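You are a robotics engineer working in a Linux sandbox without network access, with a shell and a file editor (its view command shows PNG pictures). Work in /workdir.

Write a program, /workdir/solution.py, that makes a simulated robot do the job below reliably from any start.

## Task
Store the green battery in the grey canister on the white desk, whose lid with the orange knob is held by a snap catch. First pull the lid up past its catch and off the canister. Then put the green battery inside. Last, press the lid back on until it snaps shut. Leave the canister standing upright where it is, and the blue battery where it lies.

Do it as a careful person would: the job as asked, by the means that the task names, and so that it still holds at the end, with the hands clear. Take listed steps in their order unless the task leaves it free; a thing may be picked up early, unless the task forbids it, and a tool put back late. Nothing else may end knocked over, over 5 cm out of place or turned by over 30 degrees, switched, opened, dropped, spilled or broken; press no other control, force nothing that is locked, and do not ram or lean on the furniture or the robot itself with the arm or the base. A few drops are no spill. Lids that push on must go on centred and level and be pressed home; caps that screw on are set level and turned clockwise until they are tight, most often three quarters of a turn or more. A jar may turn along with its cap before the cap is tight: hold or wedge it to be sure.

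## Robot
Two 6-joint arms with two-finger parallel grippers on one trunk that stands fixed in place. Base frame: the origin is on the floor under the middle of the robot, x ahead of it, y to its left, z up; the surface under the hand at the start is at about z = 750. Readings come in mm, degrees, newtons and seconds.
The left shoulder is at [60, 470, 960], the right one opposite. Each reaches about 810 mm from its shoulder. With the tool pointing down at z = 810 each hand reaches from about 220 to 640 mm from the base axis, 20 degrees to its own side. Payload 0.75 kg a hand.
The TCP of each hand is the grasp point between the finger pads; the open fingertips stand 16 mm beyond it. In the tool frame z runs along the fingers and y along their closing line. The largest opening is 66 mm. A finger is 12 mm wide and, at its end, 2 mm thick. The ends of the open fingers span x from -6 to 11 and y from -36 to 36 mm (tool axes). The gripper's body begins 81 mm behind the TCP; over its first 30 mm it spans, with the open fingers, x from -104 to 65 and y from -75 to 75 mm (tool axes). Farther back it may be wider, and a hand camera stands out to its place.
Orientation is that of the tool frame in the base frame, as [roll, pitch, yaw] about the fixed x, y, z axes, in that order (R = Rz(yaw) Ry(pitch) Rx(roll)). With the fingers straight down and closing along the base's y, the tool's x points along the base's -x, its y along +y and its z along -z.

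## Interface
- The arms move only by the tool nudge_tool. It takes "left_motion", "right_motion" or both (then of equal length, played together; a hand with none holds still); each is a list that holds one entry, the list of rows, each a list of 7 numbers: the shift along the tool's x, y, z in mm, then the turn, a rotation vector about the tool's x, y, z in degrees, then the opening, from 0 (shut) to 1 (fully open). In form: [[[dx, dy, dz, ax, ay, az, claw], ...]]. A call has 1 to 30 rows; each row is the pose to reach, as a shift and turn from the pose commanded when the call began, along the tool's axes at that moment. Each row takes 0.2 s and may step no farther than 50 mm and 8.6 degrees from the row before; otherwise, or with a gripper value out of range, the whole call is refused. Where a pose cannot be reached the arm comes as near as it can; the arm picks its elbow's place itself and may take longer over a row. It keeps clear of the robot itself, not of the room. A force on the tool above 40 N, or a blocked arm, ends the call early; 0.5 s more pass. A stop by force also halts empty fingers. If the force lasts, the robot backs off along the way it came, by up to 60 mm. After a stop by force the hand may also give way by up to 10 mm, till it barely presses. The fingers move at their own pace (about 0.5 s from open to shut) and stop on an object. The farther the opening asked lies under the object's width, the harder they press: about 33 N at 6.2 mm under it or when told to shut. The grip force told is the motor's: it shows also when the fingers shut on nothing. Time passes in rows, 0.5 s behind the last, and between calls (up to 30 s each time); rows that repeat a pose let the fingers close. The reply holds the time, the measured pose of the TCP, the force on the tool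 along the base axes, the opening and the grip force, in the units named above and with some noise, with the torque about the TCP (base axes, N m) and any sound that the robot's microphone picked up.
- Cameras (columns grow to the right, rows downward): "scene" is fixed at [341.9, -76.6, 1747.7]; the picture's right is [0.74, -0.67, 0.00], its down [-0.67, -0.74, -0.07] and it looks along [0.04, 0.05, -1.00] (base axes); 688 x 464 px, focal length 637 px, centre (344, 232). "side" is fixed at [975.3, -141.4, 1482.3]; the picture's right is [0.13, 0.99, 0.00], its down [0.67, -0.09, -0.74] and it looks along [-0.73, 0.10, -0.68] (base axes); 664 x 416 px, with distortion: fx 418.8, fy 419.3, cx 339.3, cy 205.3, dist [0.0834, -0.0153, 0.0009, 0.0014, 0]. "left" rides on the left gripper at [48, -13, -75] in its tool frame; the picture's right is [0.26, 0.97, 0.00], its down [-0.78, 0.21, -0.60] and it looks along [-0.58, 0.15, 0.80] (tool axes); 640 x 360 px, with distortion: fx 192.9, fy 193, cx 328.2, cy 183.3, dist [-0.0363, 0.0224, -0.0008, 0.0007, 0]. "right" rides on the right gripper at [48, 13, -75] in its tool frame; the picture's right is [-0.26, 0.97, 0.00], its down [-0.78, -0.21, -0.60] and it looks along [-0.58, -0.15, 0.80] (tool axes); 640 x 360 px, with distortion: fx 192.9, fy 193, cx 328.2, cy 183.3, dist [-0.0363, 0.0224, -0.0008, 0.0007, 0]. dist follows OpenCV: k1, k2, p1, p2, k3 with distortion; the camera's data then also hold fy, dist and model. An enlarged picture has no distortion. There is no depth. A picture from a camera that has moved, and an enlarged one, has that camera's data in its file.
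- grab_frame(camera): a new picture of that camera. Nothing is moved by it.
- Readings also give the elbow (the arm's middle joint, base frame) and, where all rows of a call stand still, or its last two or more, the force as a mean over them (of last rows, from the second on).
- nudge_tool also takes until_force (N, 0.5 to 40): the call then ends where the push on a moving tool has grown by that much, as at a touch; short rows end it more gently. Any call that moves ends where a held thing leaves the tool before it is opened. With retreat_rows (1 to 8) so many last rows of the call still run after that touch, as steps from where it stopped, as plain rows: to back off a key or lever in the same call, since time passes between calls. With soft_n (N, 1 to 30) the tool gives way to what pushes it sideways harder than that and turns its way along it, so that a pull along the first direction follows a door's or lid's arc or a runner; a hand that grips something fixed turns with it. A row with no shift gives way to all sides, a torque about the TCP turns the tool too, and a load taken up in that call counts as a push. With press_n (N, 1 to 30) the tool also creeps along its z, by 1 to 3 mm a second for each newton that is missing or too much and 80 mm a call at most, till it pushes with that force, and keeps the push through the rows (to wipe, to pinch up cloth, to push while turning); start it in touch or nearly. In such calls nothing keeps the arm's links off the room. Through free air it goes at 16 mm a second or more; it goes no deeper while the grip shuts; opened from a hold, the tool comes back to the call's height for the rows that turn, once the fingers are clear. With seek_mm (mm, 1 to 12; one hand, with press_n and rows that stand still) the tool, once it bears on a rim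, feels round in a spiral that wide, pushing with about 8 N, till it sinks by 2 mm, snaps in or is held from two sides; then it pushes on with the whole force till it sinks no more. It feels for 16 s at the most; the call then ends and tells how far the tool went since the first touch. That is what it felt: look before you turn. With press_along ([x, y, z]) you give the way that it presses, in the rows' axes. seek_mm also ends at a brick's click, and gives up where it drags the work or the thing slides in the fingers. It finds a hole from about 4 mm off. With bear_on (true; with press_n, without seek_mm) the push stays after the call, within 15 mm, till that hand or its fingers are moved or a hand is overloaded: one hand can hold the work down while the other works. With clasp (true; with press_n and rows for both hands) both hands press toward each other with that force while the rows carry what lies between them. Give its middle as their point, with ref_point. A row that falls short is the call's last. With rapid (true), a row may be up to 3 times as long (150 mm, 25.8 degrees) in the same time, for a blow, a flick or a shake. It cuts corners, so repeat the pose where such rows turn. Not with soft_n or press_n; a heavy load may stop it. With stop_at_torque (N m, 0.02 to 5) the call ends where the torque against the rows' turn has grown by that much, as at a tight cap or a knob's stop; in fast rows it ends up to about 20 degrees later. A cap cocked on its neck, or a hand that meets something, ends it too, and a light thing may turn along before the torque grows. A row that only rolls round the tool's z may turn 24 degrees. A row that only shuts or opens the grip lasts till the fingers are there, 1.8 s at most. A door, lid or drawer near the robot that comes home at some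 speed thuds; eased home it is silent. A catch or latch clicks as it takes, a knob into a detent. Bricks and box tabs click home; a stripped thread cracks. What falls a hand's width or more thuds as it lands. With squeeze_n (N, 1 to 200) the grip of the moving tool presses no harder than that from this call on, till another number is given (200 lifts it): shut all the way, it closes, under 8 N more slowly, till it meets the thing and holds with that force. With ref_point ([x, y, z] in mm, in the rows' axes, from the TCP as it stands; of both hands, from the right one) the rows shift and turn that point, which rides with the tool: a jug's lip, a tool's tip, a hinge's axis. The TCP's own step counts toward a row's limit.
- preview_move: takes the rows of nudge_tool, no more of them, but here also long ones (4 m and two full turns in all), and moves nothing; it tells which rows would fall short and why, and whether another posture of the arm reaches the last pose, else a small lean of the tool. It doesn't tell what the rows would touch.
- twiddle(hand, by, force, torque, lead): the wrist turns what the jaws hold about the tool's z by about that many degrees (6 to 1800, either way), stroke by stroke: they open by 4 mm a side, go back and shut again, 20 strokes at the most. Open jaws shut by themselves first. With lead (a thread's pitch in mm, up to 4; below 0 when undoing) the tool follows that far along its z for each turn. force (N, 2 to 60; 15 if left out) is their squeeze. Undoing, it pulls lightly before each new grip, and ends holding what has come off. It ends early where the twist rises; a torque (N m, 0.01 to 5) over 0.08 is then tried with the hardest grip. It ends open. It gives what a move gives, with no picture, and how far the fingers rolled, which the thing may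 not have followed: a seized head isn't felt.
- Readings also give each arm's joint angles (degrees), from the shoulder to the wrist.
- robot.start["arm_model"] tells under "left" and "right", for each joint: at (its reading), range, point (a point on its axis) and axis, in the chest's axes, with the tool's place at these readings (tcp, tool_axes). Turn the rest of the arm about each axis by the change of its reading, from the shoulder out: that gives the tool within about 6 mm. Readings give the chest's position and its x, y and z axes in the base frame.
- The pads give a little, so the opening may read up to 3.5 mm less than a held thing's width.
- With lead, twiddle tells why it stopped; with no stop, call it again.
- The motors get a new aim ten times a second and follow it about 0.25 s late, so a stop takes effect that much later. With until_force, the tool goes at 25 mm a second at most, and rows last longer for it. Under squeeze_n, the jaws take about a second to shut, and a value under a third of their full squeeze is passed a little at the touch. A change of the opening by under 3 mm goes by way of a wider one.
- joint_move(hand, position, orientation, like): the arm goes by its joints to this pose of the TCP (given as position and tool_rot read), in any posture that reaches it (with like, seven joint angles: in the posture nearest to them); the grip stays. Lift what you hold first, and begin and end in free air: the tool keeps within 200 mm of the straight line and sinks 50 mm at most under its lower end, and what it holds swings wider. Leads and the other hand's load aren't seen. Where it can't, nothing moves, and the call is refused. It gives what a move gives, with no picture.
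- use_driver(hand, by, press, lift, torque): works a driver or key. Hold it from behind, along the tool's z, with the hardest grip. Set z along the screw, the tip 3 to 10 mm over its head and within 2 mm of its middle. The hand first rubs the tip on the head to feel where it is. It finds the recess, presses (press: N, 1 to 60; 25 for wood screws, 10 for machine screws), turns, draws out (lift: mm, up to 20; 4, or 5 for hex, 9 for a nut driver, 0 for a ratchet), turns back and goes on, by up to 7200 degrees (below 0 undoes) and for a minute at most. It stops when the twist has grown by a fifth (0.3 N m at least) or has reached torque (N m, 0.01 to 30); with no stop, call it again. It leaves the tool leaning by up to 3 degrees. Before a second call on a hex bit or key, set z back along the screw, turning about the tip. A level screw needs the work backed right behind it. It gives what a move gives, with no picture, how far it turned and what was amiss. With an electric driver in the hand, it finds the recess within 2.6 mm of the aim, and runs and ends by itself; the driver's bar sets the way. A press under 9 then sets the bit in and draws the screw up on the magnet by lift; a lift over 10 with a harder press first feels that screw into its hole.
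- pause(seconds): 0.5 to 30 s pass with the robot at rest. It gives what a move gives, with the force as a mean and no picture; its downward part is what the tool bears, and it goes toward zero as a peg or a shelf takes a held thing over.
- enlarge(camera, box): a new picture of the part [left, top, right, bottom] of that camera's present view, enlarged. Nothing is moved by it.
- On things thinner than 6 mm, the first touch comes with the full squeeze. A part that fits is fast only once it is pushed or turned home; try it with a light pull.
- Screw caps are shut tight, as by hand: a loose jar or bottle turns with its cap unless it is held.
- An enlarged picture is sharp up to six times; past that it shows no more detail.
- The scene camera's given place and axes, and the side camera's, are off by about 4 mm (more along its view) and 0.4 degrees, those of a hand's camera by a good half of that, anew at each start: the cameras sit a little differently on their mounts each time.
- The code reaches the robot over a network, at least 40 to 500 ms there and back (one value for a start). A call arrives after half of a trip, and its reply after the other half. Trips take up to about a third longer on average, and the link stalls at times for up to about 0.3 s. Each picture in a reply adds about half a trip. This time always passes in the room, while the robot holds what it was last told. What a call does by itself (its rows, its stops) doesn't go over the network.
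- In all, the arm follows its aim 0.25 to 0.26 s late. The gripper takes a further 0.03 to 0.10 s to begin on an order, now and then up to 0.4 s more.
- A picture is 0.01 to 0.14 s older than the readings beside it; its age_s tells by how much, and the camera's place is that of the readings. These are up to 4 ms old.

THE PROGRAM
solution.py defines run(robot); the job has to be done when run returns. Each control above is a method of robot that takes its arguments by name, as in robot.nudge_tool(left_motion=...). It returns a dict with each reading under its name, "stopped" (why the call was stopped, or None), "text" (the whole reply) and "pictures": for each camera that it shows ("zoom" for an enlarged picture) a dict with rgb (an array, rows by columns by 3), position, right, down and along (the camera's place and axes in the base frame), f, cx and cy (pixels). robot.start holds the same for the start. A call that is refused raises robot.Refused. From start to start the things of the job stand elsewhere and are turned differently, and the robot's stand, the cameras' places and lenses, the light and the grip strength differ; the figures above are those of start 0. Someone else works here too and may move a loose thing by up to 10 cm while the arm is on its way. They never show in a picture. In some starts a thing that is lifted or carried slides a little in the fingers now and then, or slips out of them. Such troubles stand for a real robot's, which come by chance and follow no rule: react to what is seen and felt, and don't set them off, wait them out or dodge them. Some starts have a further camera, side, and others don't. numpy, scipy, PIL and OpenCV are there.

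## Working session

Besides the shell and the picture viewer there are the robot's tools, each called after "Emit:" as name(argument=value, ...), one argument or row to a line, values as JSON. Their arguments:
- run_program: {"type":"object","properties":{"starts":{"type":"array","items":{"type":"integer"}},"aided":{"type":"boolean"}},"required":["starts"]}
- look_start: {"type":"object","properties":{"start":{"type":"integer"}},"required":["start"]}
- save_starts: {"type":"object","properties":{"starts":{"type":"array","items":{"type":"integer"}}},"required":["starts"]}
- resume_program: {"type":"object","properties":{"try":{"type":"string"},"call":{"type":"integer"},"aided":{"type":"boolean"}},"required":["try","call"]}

Start 0 reads:
time: 0.0
left_position: [284.8, 55.3, 1070.1]
left_tool_rot: [179.3, -0.3, 179.9]
left_wrist_force: [-2.1, 1.1, -1.1]
left_wrist_torque: [0.01, 0.03, -0.01]
left_grip_width: 65.9
left_finger_force: 0.0
left_joint angles: [61.5, 25.1, 0.0, 52.7, 0.0, 103.0, 61.4]
left_elbow: [146.1, 310.9, 1206.0]
right_position: [258.4, -130.8, 1109.6]
right_tool_rot: [-179.5, -0.3, -179.9]
right_wrist_force: [-0.1, 0.5, 0.4]
right_wrist_torque: [0.02, 0.04, 0.02]
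right_grip_width: 65.9
right_finger_force: 0.0
right_joint angles: [59.7, 8.1, 0.0, 70.2, 0.1, 102.3, 59.5]
right_elbow: [110.9, -382.9, 1249.2]
chest position: [0.2, -0.1, 960.2]
chest axes: [[1.0, 0.0, 0.0], [0.0, 1.0, 0.0], [0.0, 0.0, 1.0]]
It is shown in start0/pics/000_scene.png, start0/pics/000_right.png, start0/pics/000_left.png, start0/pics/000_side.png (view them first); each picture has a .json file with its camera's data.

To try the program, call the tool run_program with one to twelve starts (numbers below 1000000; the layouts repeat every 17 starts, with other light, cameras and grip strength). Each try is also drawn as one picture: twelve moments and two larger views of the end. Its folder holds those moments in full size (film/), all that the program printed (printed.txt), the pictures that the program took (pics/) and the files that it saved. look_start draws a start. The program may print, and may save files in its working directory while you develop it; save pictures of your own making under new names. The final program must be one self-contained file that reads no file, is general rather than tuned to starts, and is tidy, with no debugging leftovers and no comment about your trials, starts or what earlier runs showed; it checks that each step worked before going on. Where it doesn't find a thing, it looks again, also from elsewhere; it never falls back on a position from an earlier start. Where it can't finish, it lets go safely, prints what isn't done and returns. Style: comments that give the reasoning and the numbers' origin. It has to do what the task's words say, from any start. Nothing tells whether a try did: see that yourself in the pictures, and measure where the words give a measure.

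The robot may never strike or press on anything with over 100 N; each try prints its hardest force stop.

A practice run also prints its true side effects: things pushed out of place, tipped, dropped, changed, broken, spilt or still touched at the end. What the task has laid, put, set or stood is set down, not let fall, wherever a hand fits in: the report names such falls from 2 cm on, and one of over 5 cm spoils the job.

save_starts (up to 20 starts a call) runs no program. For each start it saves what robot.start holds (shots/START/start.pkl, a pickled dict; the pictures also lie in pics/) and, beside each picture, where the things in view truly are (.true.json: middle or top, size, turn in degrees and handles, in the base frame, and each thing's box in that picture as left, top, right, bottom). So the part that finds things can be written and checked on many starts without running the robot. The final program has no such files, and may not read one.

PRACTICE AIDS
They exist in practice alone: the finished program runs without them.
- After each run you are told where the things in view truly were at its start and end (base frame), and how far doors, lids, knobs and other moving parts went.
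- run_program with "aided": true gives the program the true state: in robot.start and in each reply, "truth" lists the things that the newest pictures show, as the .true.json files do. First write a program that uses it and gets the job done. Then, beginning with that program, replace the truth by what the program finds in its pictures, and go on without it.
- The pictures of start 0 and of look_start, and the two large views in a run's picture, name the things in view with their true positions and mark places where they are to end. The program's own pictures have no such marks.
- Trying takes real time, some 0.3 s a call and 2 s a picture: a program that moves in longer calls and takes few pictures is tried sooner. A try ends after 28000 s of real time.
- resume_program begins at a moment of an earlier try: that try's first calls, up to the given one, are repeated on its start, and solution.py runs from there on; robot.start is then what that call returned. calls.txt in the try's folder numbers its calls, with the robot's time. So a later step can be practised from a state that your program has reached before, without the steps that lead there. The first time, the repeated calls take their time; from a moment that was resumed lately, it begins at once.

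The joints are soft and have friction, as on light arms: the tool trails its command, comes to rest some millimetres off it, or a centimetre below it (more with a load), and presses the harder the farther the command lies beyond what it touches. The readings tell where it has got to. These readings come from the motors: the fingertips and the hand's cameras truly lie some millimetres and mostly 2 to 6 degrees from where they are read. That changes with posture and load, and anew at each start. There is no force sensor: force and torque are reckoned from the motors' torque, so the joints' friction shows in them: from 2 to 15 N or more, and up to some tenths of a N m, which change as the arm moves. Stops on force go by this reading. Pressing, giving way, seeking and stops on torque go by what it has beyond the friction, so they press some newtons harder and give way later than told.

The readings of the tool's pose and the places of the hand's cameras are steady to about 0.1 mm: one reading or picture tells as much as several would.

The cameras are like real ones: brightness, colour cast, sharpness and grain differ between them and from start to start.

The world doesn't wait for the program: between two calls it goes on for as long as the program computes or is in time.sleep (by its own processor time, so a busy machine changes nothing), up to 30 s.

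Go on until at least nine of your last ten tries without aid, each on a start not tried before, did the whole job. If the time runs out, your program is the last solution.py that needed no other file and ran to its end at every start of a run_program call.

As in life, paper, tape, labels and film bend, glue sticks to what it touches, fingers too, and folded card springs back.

```bash
cd /workdir && ls -laR . | head -50 && cat start0/pics/*.json && nproc && free -g
```

```text
.:
total 16
drwxr-xr-x  4 agent agent 4096 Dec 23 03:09 .
drwxr-xr-x 22 root  root  4096 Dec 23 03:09 ..
drwxr-xr-x  2 agent agent 4096 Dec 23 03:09 pics
drwxr-xr-x  3 agent agent 4096 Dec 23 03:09 start0

./pics:
total 8
drwxr-xr-x 2 agent agent 4096 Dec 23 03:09 .
drwxr-xr-x 4 agent agent 4096 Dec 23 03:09 ..

./start0:
total 12
drwxr-xr-x 3 agent agent 4096 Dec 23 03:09 .
drwxr-xr-x 4 agent agent 4096 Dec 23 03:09 ..
drwxr-xr-x 2 agent agent 4096 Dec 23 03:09 pics

./start0/pics:
total 1304
drwxr-xr-x 2 agent agent   4096 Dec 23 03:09 .
drwxr-xr-x 3 agent agent   4096 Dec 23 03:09 ..
-rw-r--r-- 1 agent agent    274 Jan  1  1970 000_left.json
-rw-r--r-- 1 agent agent 279861 Jan  1  1970 000_left.png
-rw-r--r-- 1 agent agent    277 Jan  1  1970 000_right.json
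-rw-r--r-- 1 agent agent 266258 Jan  1  1970 000_right.png
-rw-r--r-- 1 agent agent    195 Jan  1  1970 000_scene.json
-rw-r--r-- 1 agent agent 363029 Jan  1  1970 000_scene.png
-rw-r--r-- 1 agent agent    274 Jan  1  1970 000_side.json
-rw-r--r-- 1 agent agent 392833 Jan  1  1970 000_side.png
{"position": [238.3, 41.3, 1145.4], "right": [-0.2556, 0.9668, 0.0109], "down": [0.7788, 0.1992, 0.5948], "along": [0.5728, 0.1605, -0.8038], "f": 192.9, "cx": 328.2, "cy": 183.3, "fy": 193.0, "dist": [-0.0363, 0.0224, -0.0008, 0.0007, 0], "model": "radial", "age_s": 0.029}{"position": [210.5, -117.6, 1183.8], "right": [0.2534, 0.9673, -0.0106], "down": [0.779, -0.1976, 0.5951], "along": [0.5735, -0.1591, -0.8036], "f": 192.9, "cx": 328.2, "cy": 183.3, "fy": 193.0, "dist": [-0.0363, 0.0224, -0.0008, 0.0007, 0], "model": "radial", "age_s": 0.025}{"position": [341.9, -76.6, 1747.7], "right": [0.7395, -0.6731, 0.0], "down": [-0.6717, -0.7379, -0.0653], "along": [0.044, 0.0483, -0.9979], "f": 637.4, "cx": 344.0, "cy": 232.0, "age_s": 0.032}{"position": [975.3, -141.4, 1482.3], "right": [0.1325, 0.9912, 0.0], "down": [0.6703, -0.0896, -0.7367], "along": [-0.7302, 0.0976, -0.6763], "f": 418.8, "cx": 339.3, "cy": 205.3, "fy": 419.3, "dist": [0.0834, -0.0153, 0.0009, 0.0014, 0], "model": "radial", "age_s": 0.035}2
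               total        used        free      shared  buff/cache   available
Mem:               3           0           3           0           0           3
Swap:              0           0           0
```

View /workdir/start0/pics/000_scene.png

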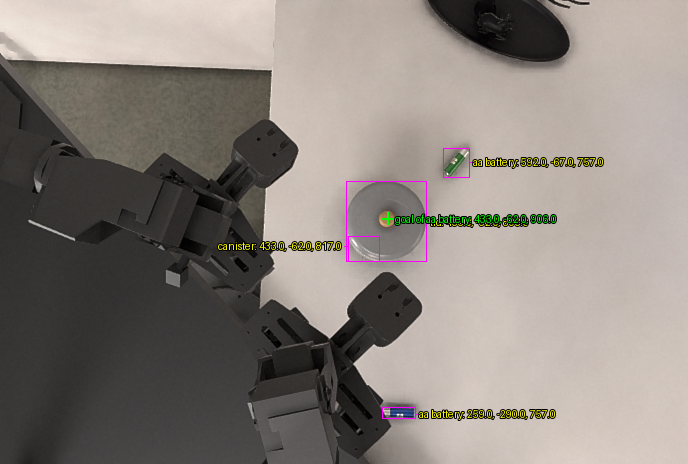

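View /workdir/start0/pics/000_right.png

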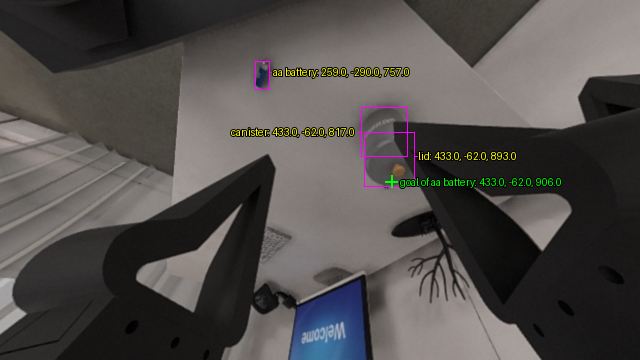

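View /workdir/start0/pics/000_left.png

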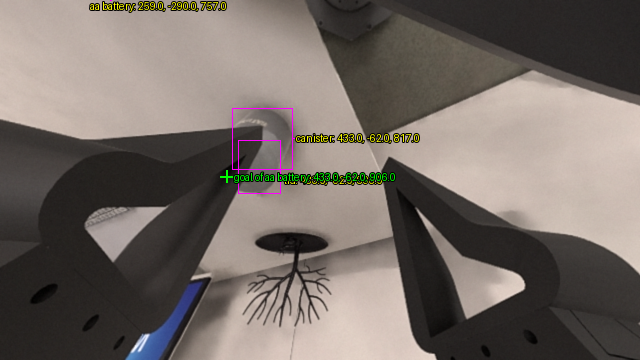

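View /workdir/start0/pics/000_side.png

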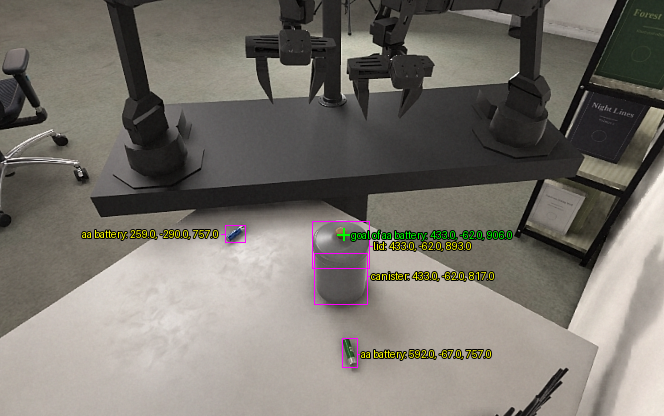

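Emit:
save_starts(
  starts=[0,1,2,3,4,5,6,7,8,9,10,11,12,13,14,15,16],
)

```text
shots/0: start.pkl, pics/000_scene.true.json, pics/000_right.true.json, pics/000_left.true.json, pics/000_side.true.json
shots/1: start.pkl, pics/000_scene.true.json, pics/000_right.true.json, pics/000_left.true.json, pics/000_side.true.json
shots/2: start.pkl, pics/000_scene.true.json, pics/000_right.true.json, pics/000_left.true.json, pics/000_side.true.json
shots/3: start.pkl, pics/000_scene.true.json, pics/000_right.true.json, pics/000_left.true.json, pics/000_side.true.json
shots/4: start.pkl, pics/000_scene.true.json, pics/000_right.true.json, pics/000_left.true.json, pics/000_side.true.json
shots/5: start.pkl, pics/000_scene.true.json, pics/000_right.true.json, pics/000_left.true.json, pics/000_side.true.json
shots/6: start.pkl, pics/000_scene.true.json, pics/000_right.true.json, pics/000_left.true.json, pics/000_side.true.json
shots/7: start.pkl, pics/000_scene.true.json, pics/000_right.true.json, pics/000_left.true.json, pics/000_side.true.json
shots/8: start.pkl, pics/000_scene.true.json, pics/000_right.true.json, pics/000_left.true.json, pics/000_side.true.json
shots/9: start.pkl, pics/000_scene.true.json, pics/000_right.true.json, pics/000_left.true.json, pics/000_side.true.json
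shots/10: start.pkl, pics/000_scene.true.json, pics/000_right.true.json, pics/000_left.true.json, pics/000_side.true.json
shots/11: start.pkl, pics/000_scene.true.json, pics/000_right.true.json, pics/000_left.true.json, pics/000_side.true.json
shots/12: start.pkl, pics/000_scene.true.json, pics/000_right.true.json, pics/000_left.true.json, pics/000_side.true.json
shots/13: start.pkl, pics/000_scene.true.json, pics/000_right.true.json, pics/000_left.true.json, pics/000_side.true.json
shots/14: start.pkl, pics/000_scene.true.json, pics/000_right.true.json, pics/000_left.true.json, pics/000_side.true.json
shots/15: start.pkl, pics/000_scene.true.json, pics/000_right.true.json, pics/000_left.true.json, pics/000_side.true.json
shots/16: start.pkl, pics/000_scene.true.json, pics/000_right.true.json, pics/000_left.true.json, pics/000_side.true.json
```

```bash
cd /workdir && ls shots/0 shots/0/pics && cat shots/0/pics/*.true.json && python3 -c "
import pickle
d=pickle.load(open('shots/0/start.pkl','rb'))
for k,v in d.items():
    if k!='pictures': print(k,':',v)
for k,v in d['pictures'].items(): print(k,{a:(b if a!='rgb' else b.shape) for a,b in v.items()})
"; python3 -c "import cv2,scipy,numpy,sys;print(cv2.__version__,scipy.__version__,numpy.__version__,sys.version)"; pip list 2>/dev/null
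```

```text
shots/0:
pics
start.pkl

shots/0/pics:
000_left.json
000_left.png
000_left.true.json
000_right.json
000_right.png
000_right.true.json
000_scene.json
000_scene.png
000_scene.true.json
000_side.json
000_side.png
000_side.true.json
{"time_s": 0.0, "things": [{"name": "canister", "centre": [433.0, -62.0, 817.0], "size": [106.0, 106.0, 135.0], "yaw": -67.0, "tilt": 0, "foot_top_z": [750.0, 885.0], "box": [232, 108, 292, 169]}, {"name": "aa battery", "centre": [592.0, -67.0, 757.0], "size": [50.0, 14.0, 15.0], "yaw": -172.0, "tilt": 0, "foot_top_z": [750.0, 764.0]}, {"name": "lid", "centre": [433.0, -62.0, 893.0], "size": [112.0, 112.0, 44.0], "yaw": -67.0, "tilt": 0, "foot_top_z": [871.0, 915.0], "handles": [[433.0, -62.0, 910.0]], "box": [238, 140, 280, 193]}, {"name": "aa battery", "centre": [259.0, -290.0, 757.0], "size": [50.0, 14.0, 15.0], "yaw": -45.0, "tilt": 0, "foot_top_z": [750.0, 764.0], "box": [90, -56, 133, -8]}]}{"time_s": 0.0, "things": [{"name": "canister", "centre": [433.0, -62.0, 817.0], "size": [106.0, 106.0, 135.0], "yaw": -67.0, "tilt": 0, "foot_top_z": [750.0, 885.0], "box": [361, 107, 407, 156]}, {"name": "aa battery", "centre": [592.0, -67.0, 757.0], "size": [50.0, 14.0, 15.0], "yaw": -172.0, "tilt": 0, "foot_top_z": [750.0, 764.0]}, {"name": "lid", "centre": [433.0, -62.0, 893.0], "size": [112.0, 112.0, 44.0], "yaw": -67.0, "tilt": 0, "foot_top_z": [871.0, 915.0], "handles": [[433.0, -62.0, 910.0]], "box": [364, 132, 414, 186]}, {"name": "aa battery", "centre": [259.0, -290.0, 757.0], "size": [50.0, 14.0, 15.0], "yaw": -45.0, "tilt": 0, "foot_top_z": [750.0, 764.0], "box": [255, 61, 269, 89]}]}{"time_s": 0.0, "things": [{"name": "canister", "centre": [433.0, -62.0, 817.0], "size": [106.0, 106.0, 135.0], "yaw": -67.0, "tilt": 0, "foot_top_z":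 [750.0, 885.0], "box": [348, 236, 379, 261]}, {"name": "aa battery", "centre": [592.0, -67.0, 757.0], "size": [50.0, 14.0, 15.0], "yaw": -172.0, "tilt": 0, "foot_top_z": [750.0, 764.0], "box": [443, 148, 469, 177]}, {"name": "lid", "centre": [433.0, -62.0, 893.0], "size": [112.0, 112.0, 44.0], "yaw": -67.0, "tilt": 0, "foot_top_z": [871.0, 915.0], "handles": [[433.0, -62.0, 910.0]], "box": [346, 181, 426, 261]}, {"name": "aa battery", "centre": [259.0, -290.0, 757.0], "size": [50.0, 14.0, 15.0], "yaw": -45.0, "tilt": 0, "foot_top_z": [750.0, 764.0], "box": [382, 407, 415, 418]}]}{"time_s": 0.0, "things": [{"name": "canister", "centre": [433.0, -62.0, 817.0], "size": [106.0, 106.0, 135.0], "yaw": -67.0, "tilt": 0, "foot_top_z": [750.0, 885.0], "box": [314, 253, 367, 304]}, {"name": "aa battery", "centre": [592.0, -67.0, 757.0], "size": [50.0, 14.0, 15.0], "yaw": -172.0, "tilt": 0, "foot_top_z": [750.0, 764.0], "box": [342, 338, 357, 367]}, {"name": "lid", "centre": [433.0, -62.0, 893.0], "size": [112.0, 112.0, 44.0], "yaw": -67.0, "tilt": 0, "foot_top_z": [871.0, 915.0], "handles": [[433.0, -62.0, 910.0]], "box": [312, 221, 369, 268]}, {"name": "aa battery", "centre": [259.0, -290.0, 757.0], "size": [50.0, 14.0, 15.0], "yaw": -45.0, "tilt": 0, "foot_top_z": [750.0, 764.0], "box": [225, 225, 245, 242]}]}stopped : None
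text : time: 0.0
left_position: [284.8, 55.3, 1070.1]
left_tool_rot: [179.3, -0.3, 179.9]
left_wrist_force: [-2.1, 1.1, -1.1]
left_wrist_torque: [0.01, 0.03, -0.01]
left_grip_width: 65.9
left_finger_force: 0.0
left_joint angles: [61.5, 25.1, 0.0, 52.7, 0.0, 103.0, 61.4]
left_elbow: [146.1, 310.9, 1206.0]
right_position: [258.4, -130.8, 1109.6]
right_tool_rot: [-179.5, -0.3, -179.9]
right_wrist_force: [-0.1, 0.5, 0.4]
right_wrist_torque: [0.02, 0.04, 0.02]
right_grip_width: 65.9
right_finger_force: 0.0
right_joint angles: [59.7, 8.1, 0.0, 70.2, 0.1, 102.3, 59.5]
right_elbow: [110.9, -382.9, 1249.2]
chest position: [0.2, -0.1, 960.2]
chest axes: [[1.0, 0.0, 0.0], [0.0, 1.0, 0.0], [0.0, 0.0, 1.0]]
time : 0.0
left_position : [284.8, 55.3, 1070.1]
left_tool_rot : [179.3, -0.3, 179.9]
left_wrist_force : [-2.1, 1.1, -1.1]
left_wrist_torque : [0.01, 0.03, -0.01]
left_grip_width : 65.9
left_finger_force : 0.0
left_joint angles : [61.5, 25.1, 0.0, 52.7, 0.0, 103.0, 61.4]
left_elbow : [146.1, 310.9, 1206.0]
right_position : [258.4, -130.8, 1109.6]
right_tool_rot : [-179.5, -0.3, -179.9]
right_wrist_force : [-0.1, 0.5, 0.4]
right_wrist_torque : [0.02, 0.04, 0.02]
right_grip_width : 65.9
right_finger_force : 0.0
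right_joint angles : [59.7, 8.1, 0.0, 70.2, 0.1, 102.3, 59.5]
right_elbow : [110.9, -382.9, 1249.2]
chest position : [0.2, -0.1, 960.2]
chest axes : [[1.0, 0.0, 0.0], [0.0, 1.0, 0.0], [0.0, 0.0, 1.0]]
arm_model : {'left': {'at': [61.54, 25.12, 0.0, 52.65, 0.02, 102.99, 61.43], 'range': [[-175.0, 175.0], [-104.0, 70.0], [0.0, 0.0], [2.0, 178.0], [-175.0, 175.0], [-105.0, 126.0], [-175.0, 175.0]], 'point': [[60.0, 470.0, -48.0], [60.0, 470.0, 0.0], [60.0, 470.0, 0.0], [146.4, 310.6, 246.3], [239.6, 138.8, 288.7], [286.1, 52.9, 309.9], [285.5, 54.1, 205.1]], 'axis': [[0.0, 0.0, -1.0], [0.8791, 0.4766, 0.0], [0.0, 0.0, 0.0], [0.8791, 0.4766, 0.0], [-0.4658, 0.8592, -0.2117], [0.8791, 0.4766, -0.0003], [0.0066, -0.0116, 0.9999]], 'slides': [False, False, False, False, False, False, False], 'tcp': [284.9, 55.2, 110.1], 'tool_axes': [[-1.0, 0.0011, 0.0058], [0.0011, 0.9999, 0.0116], [-0.0058, 0.0116, -0.9999]]}, 'right': {'at': [59.65, 8.07, 0.0, 70.24, 0.07, 102.29, 59.51], 'range': [[-175.0, 175.0], [-104.0, 70.0], [0.0, 0.0], [2.0, 178.0], [-175.0, 175.0], [-105.0, 126.0], [-175.0, 175.0]], 'point': [[60.0, -470.0, -48.1], [60.0, -470.0, 0.0], [60.0, -470.0, 0.0], [111.1, -382.8, 288.7], [210.0, -213.8, 329.2], [259.5, -129.3, 349.5], [258.8, -130.2, 244.8]], 'axis': [[0.0, 0.0, 1.0], [-0.863, 0.5052, 0.0], [0.0, 0.0, 0.0], [-0.863, 0.5052, 0.0], [0.4947, 0.8451, 0.2027], [-0.8631, 0.505, 0.0012], [-0.0063, -0.0084, -0.9999]], 'slides': [False, False, False, False, False, False, False], 'tcp': [258.3, -130.9, 149.8], 'tool_axes': [[-1.0, -0.0019, 0.0055], [-0.0019, 1.0, -0.0084], [-0.0055, -0.0084, -1.0]]}}
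scene {'position': array([ 341.9,  -76.6, 1747.7]), 'right': array([ 0.7395, -0.6731,  0.    ]), 'down': array([-0.6717, -0.7379, -0.0653]), 'along': array([ 0.044 ,  0.0483, -0.9979]), 'f': 637.4, 'cx': 344.0, 'cy': 232.0, 'age_s': 0.032, 'rgb': (464, 688, 3)}
right {'position': array([ 210.5, -117.6, 1183.8]), 'right': array([ 0.2534,  0.9673, -0.0106]), 'down': array([ 0.779 , -0.1976,  0.5951]), 'along': array([ 0.5735, -0.1591, -0.8036]), 'f': 192.9, 'cx': 328.2, 'cy': 183.3, 'fy': 193.0, 'dist': array([-0.0363,  0.0224, -0.0008,  0.0007,  0.    ]), 'model': 'radial', 'age_s': 0.025, 'rgb': (360, 640, 3)}
left {'position': array([ 238.3,   41.3, 1145.4]), 'right': array([-0.2556,  0.9668,  0.0109]), 'down': array([0.7788, 0.1992, 0.5948]), 'along': array([ 0.5728,  0.1605, -0.8038]), 'f': 192.9, 'cx': 328.2, 'cy': 183.3, 'fy': 193.0, 'dist': array([-0.0363,  0.0224, -0.0008,  0.0007,  0.    ]), 'model': 'radial', 'age_s': 0.029, 'rgb': (360, 640, 3)}
side {'position': array([ 975.3, -141.4, 1482.3]), 'right': array([0.1325, 0.9912, 0.    ]), 'down': array([ 0.6703, -0.0896, -0.7367]), 'along': array([-0.7302,  0.0976, -0.6763]), 'f': 418.8, 'cx': 339.3, 'cy': 205.3, 'fy': 419.3, 'dist': array([ 0.0834, -0.0153,  0.0009,  0.0014,  0.    ]), 'model': 'radial', 'age_s': 0.035, 'rgb': (416, 664, 3)}
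4.12.0 1.16.1 2.3.5 3.13.15 (main, Aug  5 2026, 12:25:43) [GCC 15.3.0]
```

```bash
cd /workdir && python3 -c "
import pickle,json,glob
for s in range(17):
    d=pickle.load(open(f'shots/{s}/start.pkl','rb'))
    print('==',s,list(d['pictures']),d['left_position'],d['right_position'],d['chest position'], d['pictures']['scene']['position'],d['pictures']['scene']['along'],d['pictures']['scene']['f'],d['pictures']['scene']['rgb'].shape, d['pictures'].get('side',{}).get('position'))
    seen=set()
    for f in glob.glob(f'shots/{s}/pics/*.true.json'):
        t=json.load(open(f))
        t=t if isinstance(t,list) else t.get('things',t)
        for o in t:
            k=json.dumps({a:b for a,b in o.items() if a!='box'})
            if k not in seen: seen.add(k)
    for k in sorted(seen): print('   ',k)
"
```

```text
== 0 ['scene', 'right', 'left', 'side'] [284.8, 55.3, 1070.1] [258.4, -130.8, 1109.6] [0.2, -0.1, 960.2] [ 341.9  -76.6 1747.7] [ 0.044   0.0483 -0.9979] 637.4 (464, 688, 3) [ 975.3 -141.4 1482.3]
    {"name": "aa battery", "centre": [259.0, -290.0, 757.0], "size": [50.0, 14.0, 15.0], "yaw": -45.0, "tilt": 0, "foot_top_z": [750.0, 764.0]}
    {"name": "aa battery", "centre": [592.0, -67.0, 757.0], "size": [50.0, 14.0, 15.0], "yaw": -172.0, "tilt": 0, "foot_top_z": [750.0, 764.0]}
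    {"name": "canister", "centre": [433.0, -62.0, 817.0], "size": [106.0, 106.0, 135.0], "yaw": -67.0, "tilt": 0, "foot_top_z": [750.0, 885.0]}
    {"name": "lid", "centre": [433.0, -62.0, 893.0], "size": [112.0, 112.0, 44.0], "yaw": -67.0, "tilt": 0, "foot_top_z": [871.0, 915.0], "handles": [[433.0, -62.0, 910.0]]}
== 1 ['scene', 'right', 'left', 'side'] [279.7, 78.6, 1070.8] [311.1, -170.2, 1071.9] [-0.1, 0.1, 960.0] [ 2.0610e+02 -1.2000e+00  1.7697e+03] [ 0.0798 -0.0215 -0.9966] 578.6 (464, 688, 3) [ 898.2  -62.1 1497.6]
    {"name": "aa battery", "centre": [231.0, -192.0, 757.0], "size": [50.0, 14.0, 15.0], "yaw": -45.0, "tilt": 0, "foot_top_z": [750.0, 764.0]}
    {"name": "aa battery", "centre": [521.0, 36.0, 757.0], "size": [50.0, 14.0, 15.0], "yaw": -81.0, "tilt": 0, "foot_top_z": [750.0, 764.0]}
    {"name": "canister", "centre": [294.0, -88.0, 817.0], "size": [106.0, 106.0, 135.0], "yaw": 63.0, "tilt": 0, "foot_top_z": [750.0, 885.0]}
    {"name": "lid", "centre": [294.0, -88.0, 893.0], "size": [112.0, 112.0, 44.0], "yaw": 63.0, "tilt": 0, "foot_top_z": [871.0, 915.0], "handles": [[294.0, -88.0, 910.0]]}
== 2 ['scene', 'right', 'left', 'side'] [265.2, 117.7, 1072.0] [268.4, -109.5, 1071.2] [0.1, -0.1, 960.0] [ 610.1 -149.9 1737.1] [-0.365   0.174  -0.9146] 474.4 (464, 688, 3) [1191.4 -549.8 1557.1]
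    {"name": "aa battery", "centre": [246.0, -207.0, 757.0], "size": [50.0, 14.0, 15.0], "yaw": -45.0, "tilt": 0, "foot_top_z": [750.0, 764.0]}
    {"name": "aa battery", "centre": [587.0, -41.0, 757.0], "size": [50.0, 14.0, 15.0], "yaw": 15.0, "tilt": 0, "foot_top_z": [750.0, 764.0]}
    {"name": "canister", "centre": [296.0, -7.0, 817.0], "size": [106.0, 106.0, 135.0], "yaw": -35.0, "tilt": 0, "foot_top_z": [750.0, 885.0]}
    {"name": "lid", "centre": [296.0, -7.0, 893.0], "size": [112.0, 112.0, 44.0], "yaw": -35.0, "tilt": 0, "foot_top_z": [871.0, 915.0], "handles": [[296.0, -7.0, 910.0]]}
== 3 ['scene', 'right', 'left', 'side'] [342.8, 481.5, 1159.7] [395.9, -471.0, 1036.3] [0.0, 0.0, 960.1] [ -28.5  -22.  1935.3] [ 0.2571  0.038  -0.9656] 523.9 (464, 688, 3) [1069.2 -676.6 1713.8]
    {"name": "aa battery", "centre": [308.0, 289.0, 757.0], "size": [50.0, 14.0, 15.0], "yaw": 76.0, "tilt": 0, "foot_top_z": [750.0, 764.0]}
    {"name": "canister", "centre": [236.0, 65.0, 817.0], "size": [106.0, 106.0, 135.0], "yaw": -177.0, "tilt": 0, "foot_top_z": [750.0, 885.0]}
    {"name": "jewellery tree", "centre": [466.0, 663.0, 873.0], "size": [267.0, 114.0, 245.0], "yaw": -24.0, "tilt": 0, "foot_top_z": [750.0, 995.0]}
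== 4 ['scene', 'right', 'left', 'side'] [275.7, 91.3, 1096.6] [267.4, -111.9, 1071.4] [0.1, -0.2, 960.1] [ 475.4 -243.1 1710.5] [-0.1848  0.3233 -0.9281] 637.4 (464, 688, 3) [1080.8  -89.4 1843.6]
    {"name": "aa battery", "centre": [337.0, -165.0, 757.0], "size": [50.0, 14.0, 15.0], "yaw": -45.0, "tilt": 0, "foot_top_z": [750.0, 764.0]}
    {"name": "aa battery", "centre": [562.0, 39.0, 757.0], "size": [50.0, 14.0, 15.0], "yaw": -162.0, "tilt": 0, "foot_top_z": [750.0, 764.0]}
    {"name": "canister", "centre": [383.0, -63.0, 817.0], "size": [106.0, 106.0, 135.0], "yaw": 46.0, "tilt": 0, "foot_top_z": [750.0, 885.0]}
    {"name": "lid", "centre": [383.0, -63.0, 893.0], "size": [112.0, 112.0, 44.0], "yaw": 46.0, "tilt": 0, "foot_top_z": [871.0, 915.0], "handles": [[383.0, -63.0, 910.0]]}
== 5 ['scene', 'right', 'left', 'side'] [288.7, 32.2, 1069.0] [329.2, -298.2, 1137.5] [0.2, -0.1, 960.0] [ 280.8    9.  1755.4] [ 0.0186 -0.1652 -0.9861] 637.4 (464, 688, 3) [ 715.6 -433.1 1543.4]
    {"name": "aa battery", "centre": [353.0, -313.0, 757.0], "size": [50.0, 14.0, 15.0], "yaw": -45.0, "tilt": 0, "foot_top_z": [750.0, 764.0]}
    {"name": "aa battery", "centre": [531.0, -57.0, 757.0], "size": [50.0, 14.0, 15.0], "yaw": -14.0, "tilt": 0, "foot_top_z": [750.0, 764.0]}
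    {"name": "canister", "centre": [327.0, -132.0, 817.0], "size": [106.0, 106.0, 135.0], "yaw": 21.0, "tilt": 0, "foot_top_z": [750.0, 885.0]}
    {"name": "lid", "centre": [327.0, -132.0, 893.0], "size": [112.0, 112.0, 44.0], "yaw": 21.0, "tilt": 0, "foot_top_z": [871.0, 915.0], "handles": [[327.0, -132.0, 910.0]]}
== 6 ['scene', 'right', 'left', 'side'] [281.0, 215.7, 1150.7] [283.9, -57.8, 1069.9] [0.0, 0.0, 960.0] [ 506.2  112.6 1739.7] [-0.1544 -0.0903 -0.9839] 614.8 (464, 688, 3) [ 737.7 -421.4 1421.2]
    {"name": "aa battery", "centre": [337.0, -166.0, 757.0], "size": [50.0, 14.0, 15.0], "yaw": -45.0, "tilt": 0, "foot_top_z": [750.0, 764.0]}
    {"name": "aa battery", "centre": [582.0, 136.0, 757.0], "size": [50.0, 14.0, 15.0], "yaw": 134.0, "tilt": 0, "foot_top_z": [750.0, 764.0]}
    {"name": "canister", "centre": [469.0, 57.0, 817.0], "size": [106.0, 106.0, 135.0], "yaw": -174.0, "tilt": 0, "foot_top_z": [750.0, 885.0]}
    {"name": "lid", "centre": [469.0, 57.0, 893.0], "size": [112.0, 112.0, 44.0], "yaw": -174.0, "tilt": 0, "foot_top_z": [871.0, 915.0], "handles": [[469.0, 57.0, 910.0]]}
== 7 ['scene', 'right', 'left', 'side'] [277.6, 85.6, 1070.3] [307.2, -177.0, 1124.3] [0.0, -0.1, 960.0] [ 129.5  132.1 1701.6] [ 0.2275 -0.2685 -0.936 ] 637.4 (464, 688, 3) [ 813.6 -466.3 1394.8]
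    {"name": "aa battery", "centre": [358.0, -318.0, 757.0], "size": [50.0, 14.0, 15.0], "yaw": -45.0, "tilt": 0, "foot_top_z": [750.0, 764.0]}
    {"name": "aa battery", "centre": [521.0, -68.0, 757.0], "size": [50.0, 14.0, 15.0], "yaw": 31.0, "tilt": 0, "foot_top_z": [750.0, 764.0]}
    {"name": "canister", "centre": [352.0, -74.0, 817.0], "size": [106.0, 106.0, 135.0], "yaw": -139.0, "tilt": 0, "foot_top_z": [750.0, 885.0]}
    {"name": "lid", "centre": [352.0, -74.0, 893.0], "size": [112.0, 112.0, 44.0], "yaw": -139.0, "tilt": 0, "foot_top_z": [871.0, 915.0], "handles": [[352.0, -74.0, 910.0]]}
== 8 ['scene', 'right', 'left', 'side'] [284.3, 57.9, 1070.4] [306.8, -177.2, 1110.4] [-0.2, 0.1, 960.1] [ 231.7  -14.6 1757.9] [ 0.0259 -0.0261 -0.9993] 637.4 (464, 688, 3) [ 856.  -813.3 1550.6]
    {"name": "aa battery", "centre": [268.0, -235.0, 757.0], "size": [50.0, 14.0, 15.0], "yaw": -45.0, "tilt": 0, "foot_top_z": [750.0, 764.0]}
    {"name": "aa battery", "centre": [488.0, -18.0, 757.0], "size": [50.0, 14.0, 15.0], "yaw": -169.0, "tilt": 0, "foot_top_z": [750.0, 764.0]}
    {"name": "canister", "centre": [294.0, -86.0, 817.0], "size": [106.0, 106.0, 135.0], "yaw": -98.0, "tilt": 0, "foot_top_z": [750.0, 885.0]}
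    {"name": "lid", "centre": [294.0, -86.0, 893.0], "size": [112.0, 112.0, 44.0], "yaw": -98.0, "tilt": 0, "foot_top_z": [871.0, 915.0], "handles": [[294.0, -86.0, 910.0]]}
== 9 ['scene', 'right', 'left', 'side'] [265.2, 118.1, 1070.6] [267.3, -113.0, 1071.4] [-0.0, -0.1, 960.1] [ 535.7   -5.9 1756.3] [-0.3079  0.0324 -0.9509] 504.2 (464, 688, 3) [ 898.4 -616.7 1735.4]
    {"name": "aa battery", "centre": [202.0, -163.0, 757.0], "size": [50.0, 14.0, 15.0], "yaw": -45.0, "tilt": 0, "foot_top_z": [750.0, 764.0]}
    {"name": "aa battery", "centre": [557.0, 107.0, 757.0], "size": [50.0, 14.0, 15.0], "yaw": -113.0, "tilt": 0, "foot_top_z": [750.0, 764.0]}
    {"name": "canister", "centre": [315.0, -18.0, 817.0], "size": [106.0, 106.0, 135.0], "yaw": -149.0, "tilt": 0, "foot_top_z": [750.0, 885.0]}
    {"name": "lid", "centre": [315.0, -18.0, 893.0], "size": [112.0, 112.0, 44.0], "yaw": -149.0, "tilt": 0, "foot_top_z": [871.0, 915.0], "handles": [[315.0, -18.0, 910.0]]}
== 10 ['scene', 'right', 'left', 'side'] [275.8, 89.4, 1098.4] [305.7, -178.8, 1071.9] [-0.0, 0.2, 960.2] [  38.2 -139.2 1721.7] [ 0.3003  0.1139 -0.947 ] 557.5 (464, 688, 3) [ 723.9 -191.  1606.8]
    {"name": "aa battery", "centre": [211.0, -171.0, 757.0], "size": [50.0, 14.0, 15.0], "yaw": -45.0, "tilt": 0, "foot_top_z": [750.0, 764.0]}
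    {"name": "aa battery", "centre": [494.0, 74.0, 757.0], "size": [50.0, 14.0, 15.0], "yaw": 52.0, "tilt": 0, "foot_top_z": [750.0, 764.0]}
    {"name": "canister", "centre": [261.0, -76.0, 817.0], "size": [106.0, 106.0, 135.0], "yaw": -109.0, "tilt": 0, "foot_top_z": [750.0, 885.0]}
    {"name": "lid", "centre": [261.0, -76.0, 893.0], "size": [112.0, 112.0, 44.0], "yaw": -109.0, "tilt": 0, "foot_top_z": [871.0, 915.0], "handles": [[261.0, -76.0, 910.0]]}
== 11 ['scene', 'right', 'left', 'side'] [270.9, 104.4, 1071.6] [264.8, -117.6, 1105.1] [0.1, 0.1, 959.9] [ 453.6  -84.  1733.7] [-0.24    0.1066 -0.9649] 551.8 (464, 688, 3) [ 967.3 -131.7 1349.7]
    {"name": "aa battery", "centre": [293.0, -209.0, 757.0], "size": [50.0, 14.0, 15.0], "yaw": -45.0, "tilt": 0, "foot_top_z": [750.0, 764.0]}
    {"name": "aa battery", "centre": [496.0, -79.0, 757.0], "size": [50.0, 14.0, 15.0], "yaw": -124.0, "tilt": 0, "foot_top_z": [750.0, 764.0]}
    {"name": "canister", "centre": [333.0, 5.0, 817.0], "size": [106.0, 106.0, 135.0], "yaw": -14.0, "tilt": 0, "foot_top_z": [750.0, 885.0]}
    {"name": "lid", "centre": [333.0, 5.0, 893.0], "size": [112.0, 112.0, 44.0], "yaw": -14.0, "tilt": 0, "foot_top_z": [871.0, 915.0], "handles": [[333.0, 5.0, 910.0]]}
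== 12 ['scene', 'right', 'left', 'side'] [263.7, 120.9, 1071.5] [274.5, -93.4, 1070.6] [0.0, 0.1, 960.0] [  92.2   -4.4 1729.2] [ 0.2895  0.014  -0.9571] 592.8 (464, 688, 3) [ 536.3 -555.6 1486.3]
    {"name": "aa battery", "centre": [333.0, -169.0, 757.0], "size": [50.0, 14.0, 15.0], "yaw": -45.0, "tilt": 0, "foot_top_z": [750.0, 764.0]}
    {"name": "aa battery", "centre": [547.0, 20.0, 757.0], "size": [50.0, 14.0, 15.0], "yaw": -176.0, "tilt": 0, "foot_top_z": [750.0, 764.0]}
    {"name": "canister", "centre": [337.0, 0.0, 817.0], "size": [106.0, 106.0, 135.0], "yaw": 5.0, "tilt": 0, "foot_top_z": [750.0, 885.0]}
    {"name": "lid", "centre": [337.0, 0.0, 893.0], "size": [112.0, 112.0, 44.0], "yaw": 5.0, "tilt": 0, "foot_top_z": [871.0, 915.0], "handles": [[337.0, 0.0, 910.0]]}
== 13 ['scene', 'right', 'left', 'side'] [283.0, 64.7, 1101.0] [272.0, -227.4, 1151.0] [-0.1, 0.1, 959.9] [ 525.8  -93.9 1725.8] [-0.3194  0.0066 -0.9476] 513.3 (464, 688, 3) [ 353.6 -706.  1386.5]
    {"name": "aa battery", "centre": [328.0, -246.0, 757.0], "size": [50.0, 14.0, 15.0], "yaw": -45.0, "tilt": 0, "foot_top_z": [750.0, 764.0]}
    {"name": "aa battery", "centre": [518.0, -49.0, 757.0], "size": [50.0, 14.0, 15.0], "yaw": 111.0, "tilt": 0, "foot_top_z": [750.0, 764.0]}
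    {"name": "canister", "centre": [328.0, -89.0, 817.0], "size": [106.0, 106.0, 135.0], "yaw": 129.0, "tilt": 0, "foot_top_z": [750.0, 885.0]}
    {"name": "lid", "centre": [328.0, -89.0, 893.0], "size": [112.0, 112.0, 44.0], "yaw": 129.0, "tilt": 0, "foot_top_z": [871.0, 915.0], "handles": [[328.0, -89.0, 910.0]]}
== 14 ['scene', 'right', 'left', 'side'] [282.4, 67.8, 1070.7] [304.4, -181.4, 1071.4] [-0.1, -0.0, 959.9] [  81.6 -169.9 1716.4] [ 0.2639  0.2235 -0.9383] 637.4 (464, 688, 3) [-427.6 -654.  1556.6]
    {"name": "aa battery", "centre": [233.0, -264.0, 757.0], "size": [50.0, 14.0, 15.0], "yaw": -45.0, "tilt": 0, "foot_top_z": [750.0, 764.0]}
    {"name": "aa battery", "centre": [525.0, -17.0, 757.0], "size": [50.0, 14.0, 15.0], "yaw": 67.0, "tilt": 0, "foot_top_z": [750.0, 764.0]}
    {"name": "canister", "centre": [313.0, -38.0, 817.0], "size": [106.0, 106.0, 135.0], "yaw": 88.0, "tilt": 0, "foot_top_z": [750.0, 885.0]}
    {"name": "lid", "centre": [313.0, -38.0, 893.0], "size": [112.0, 112.0, 44.0], "yaw": 88.0, "tilt": 0, "foot_top_z": [871.0, 915.0], "handles": [[313.0, -38.0, 910.0]]}
== 15 ['scene', 'right', 'left', 'side'] [289.5, 20.8, 1069.0] [383.1, -310.7, 1097.9] [-0.0, -0.0, 959.9] [ 558.4 -290.8 1677.3] [-0.374   0.3256 -0.8684] 637.4 (464, 688, 3) [1129.9 -641.8 1509.5]
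    {"name": "aa battery", "centre": [258.0, -244.0, 757.0], "size": [50.0, 14.0, 15.0], "yaw": -45.0, "tilt": 0, "foot_top_z": [750.0, 764.0]}
    {"name": "aa battery", "centre": [452.0, -33.0, 757.0], "size": [50.0, 14.0, 15.0], "yaw": -112.0, "tilt": 0, "foot_top_z": [750.0, 764.0]}
    {"name": "canister", "centre": [327.0, -106.0, 817.0], "size": [106.0, 106.0, 135.0], "yaw": 113.0, "tilt": 0, "foot_top_z": [750.0, 885.0]}
    {"name": "lid", "centre": [327.0, -106.0, 893.0], "size": [112.0, 112.0, 44.0], "yaw": 113.0, "tilt": 0, "foot_top_z": [871.0, 915.0], "handles": [[327.0, -106.0, 910.0]]}
== 16 ['scene', 'right', 'left', 'side'] [284.7, 57.1, 1070.3] [379.3, -270.9, 1071.4] [0.0, 0.1, 960.0] [ 502.2 -261.4 1765. ] [-0.1751  0.233  -0.9566] 610.0 (464, 688, 3) [1058.   -74.4 1433.8]
    {"name": "aa battery", "centre": [353.0, -243.0, 757.0], "size": [50.0, 14.0, 15.0], "yaw": -45.0, "tilt": 0, "foot_top_z": [750.0, 764.0]}
    {"name": "aa battery", "centre": [632.0, -138.0, 757.0], "size": [50.0, 14.0, 15.0], "yaw": -7.0, "tilt": 0, "foot_top_z": [750.0, 764.0]}
    {"name": "canister", "centre": [358.0, -113.0, 817.0], "size": [106.0, 106.0, 135.0], "yaw": -139.0, "tilt": 0, "foot_top_z": [750.0, 885.0]}
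    {"name": "lid", "centre": [358.0, -113.0, 893.0], "size": [112.0, 112.0, 44.0], "yaw": -139.0, "tilt": 0, "foot_top_z": [871.0, 915.0], "handles": [[358.0, -113.0, 910.0]]}
```

```bash
cd /workdir && mkdir -p dev view && cat > dev/mont.py <<'E'
import cv2,sys,numpy as np
def mont(files,out,cols=3,scale=1.0,labels=None):
    ims=[]
    for i,f in enumerate(files):
        im=cv2.imread(f) if isinstance(f,str) else f
        im=cv2.resize(im,None,fx=scale,fy=scale,interpolation=cv2.INTER_AREA if scale<1 else cv2.INTER_CUBIC)
        lab=labels[i] if labels else (f[-30:] if isinstance(f,str) else str(i))
        cv2.putText(im,lab,(4,14),0,0.45,(0,255,255),1)
        ims.append(im)
    H=max(i.shape[0] for i in ims);W=max(i.shape[1] for i in ims)
    rows=(len(ims)+cols-1)//cols
    M=np.zeros((rows*H,cols*W,3),np.uint8)
    for k,im in enumerate(ims):
        r,c=divmod(k,cols);M[r*H:r*H+im.shape[0],c*W:c*W+im.shape[1]]=im
    cv2.imwrite(out,M)
if __name__=='__main__':
    mont(sys.argv[4:],sys.argv[1],int(sys.argv[2]),float(sys.argv[3]))
E
python3 dev/mont.py view/a.png 3 0.9 $(for i in 1 2 3 4 5 6 7 8 9; do echo shots/$i/pics/000_scene.png; done)
python3 dev/mont.py view/b.png 3 0.9 $(for i in 10 11 12 13 14 15 16 0; do echo shots/$i/pics/000_scene.png; done)
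python3 dev/mont.py view/c.png 3 0.9 $(for i in 1 2 3 4 6 10 13 14 16; do echo shots/$i/pics/000_side.png; done)
```

```text
(no output)
```

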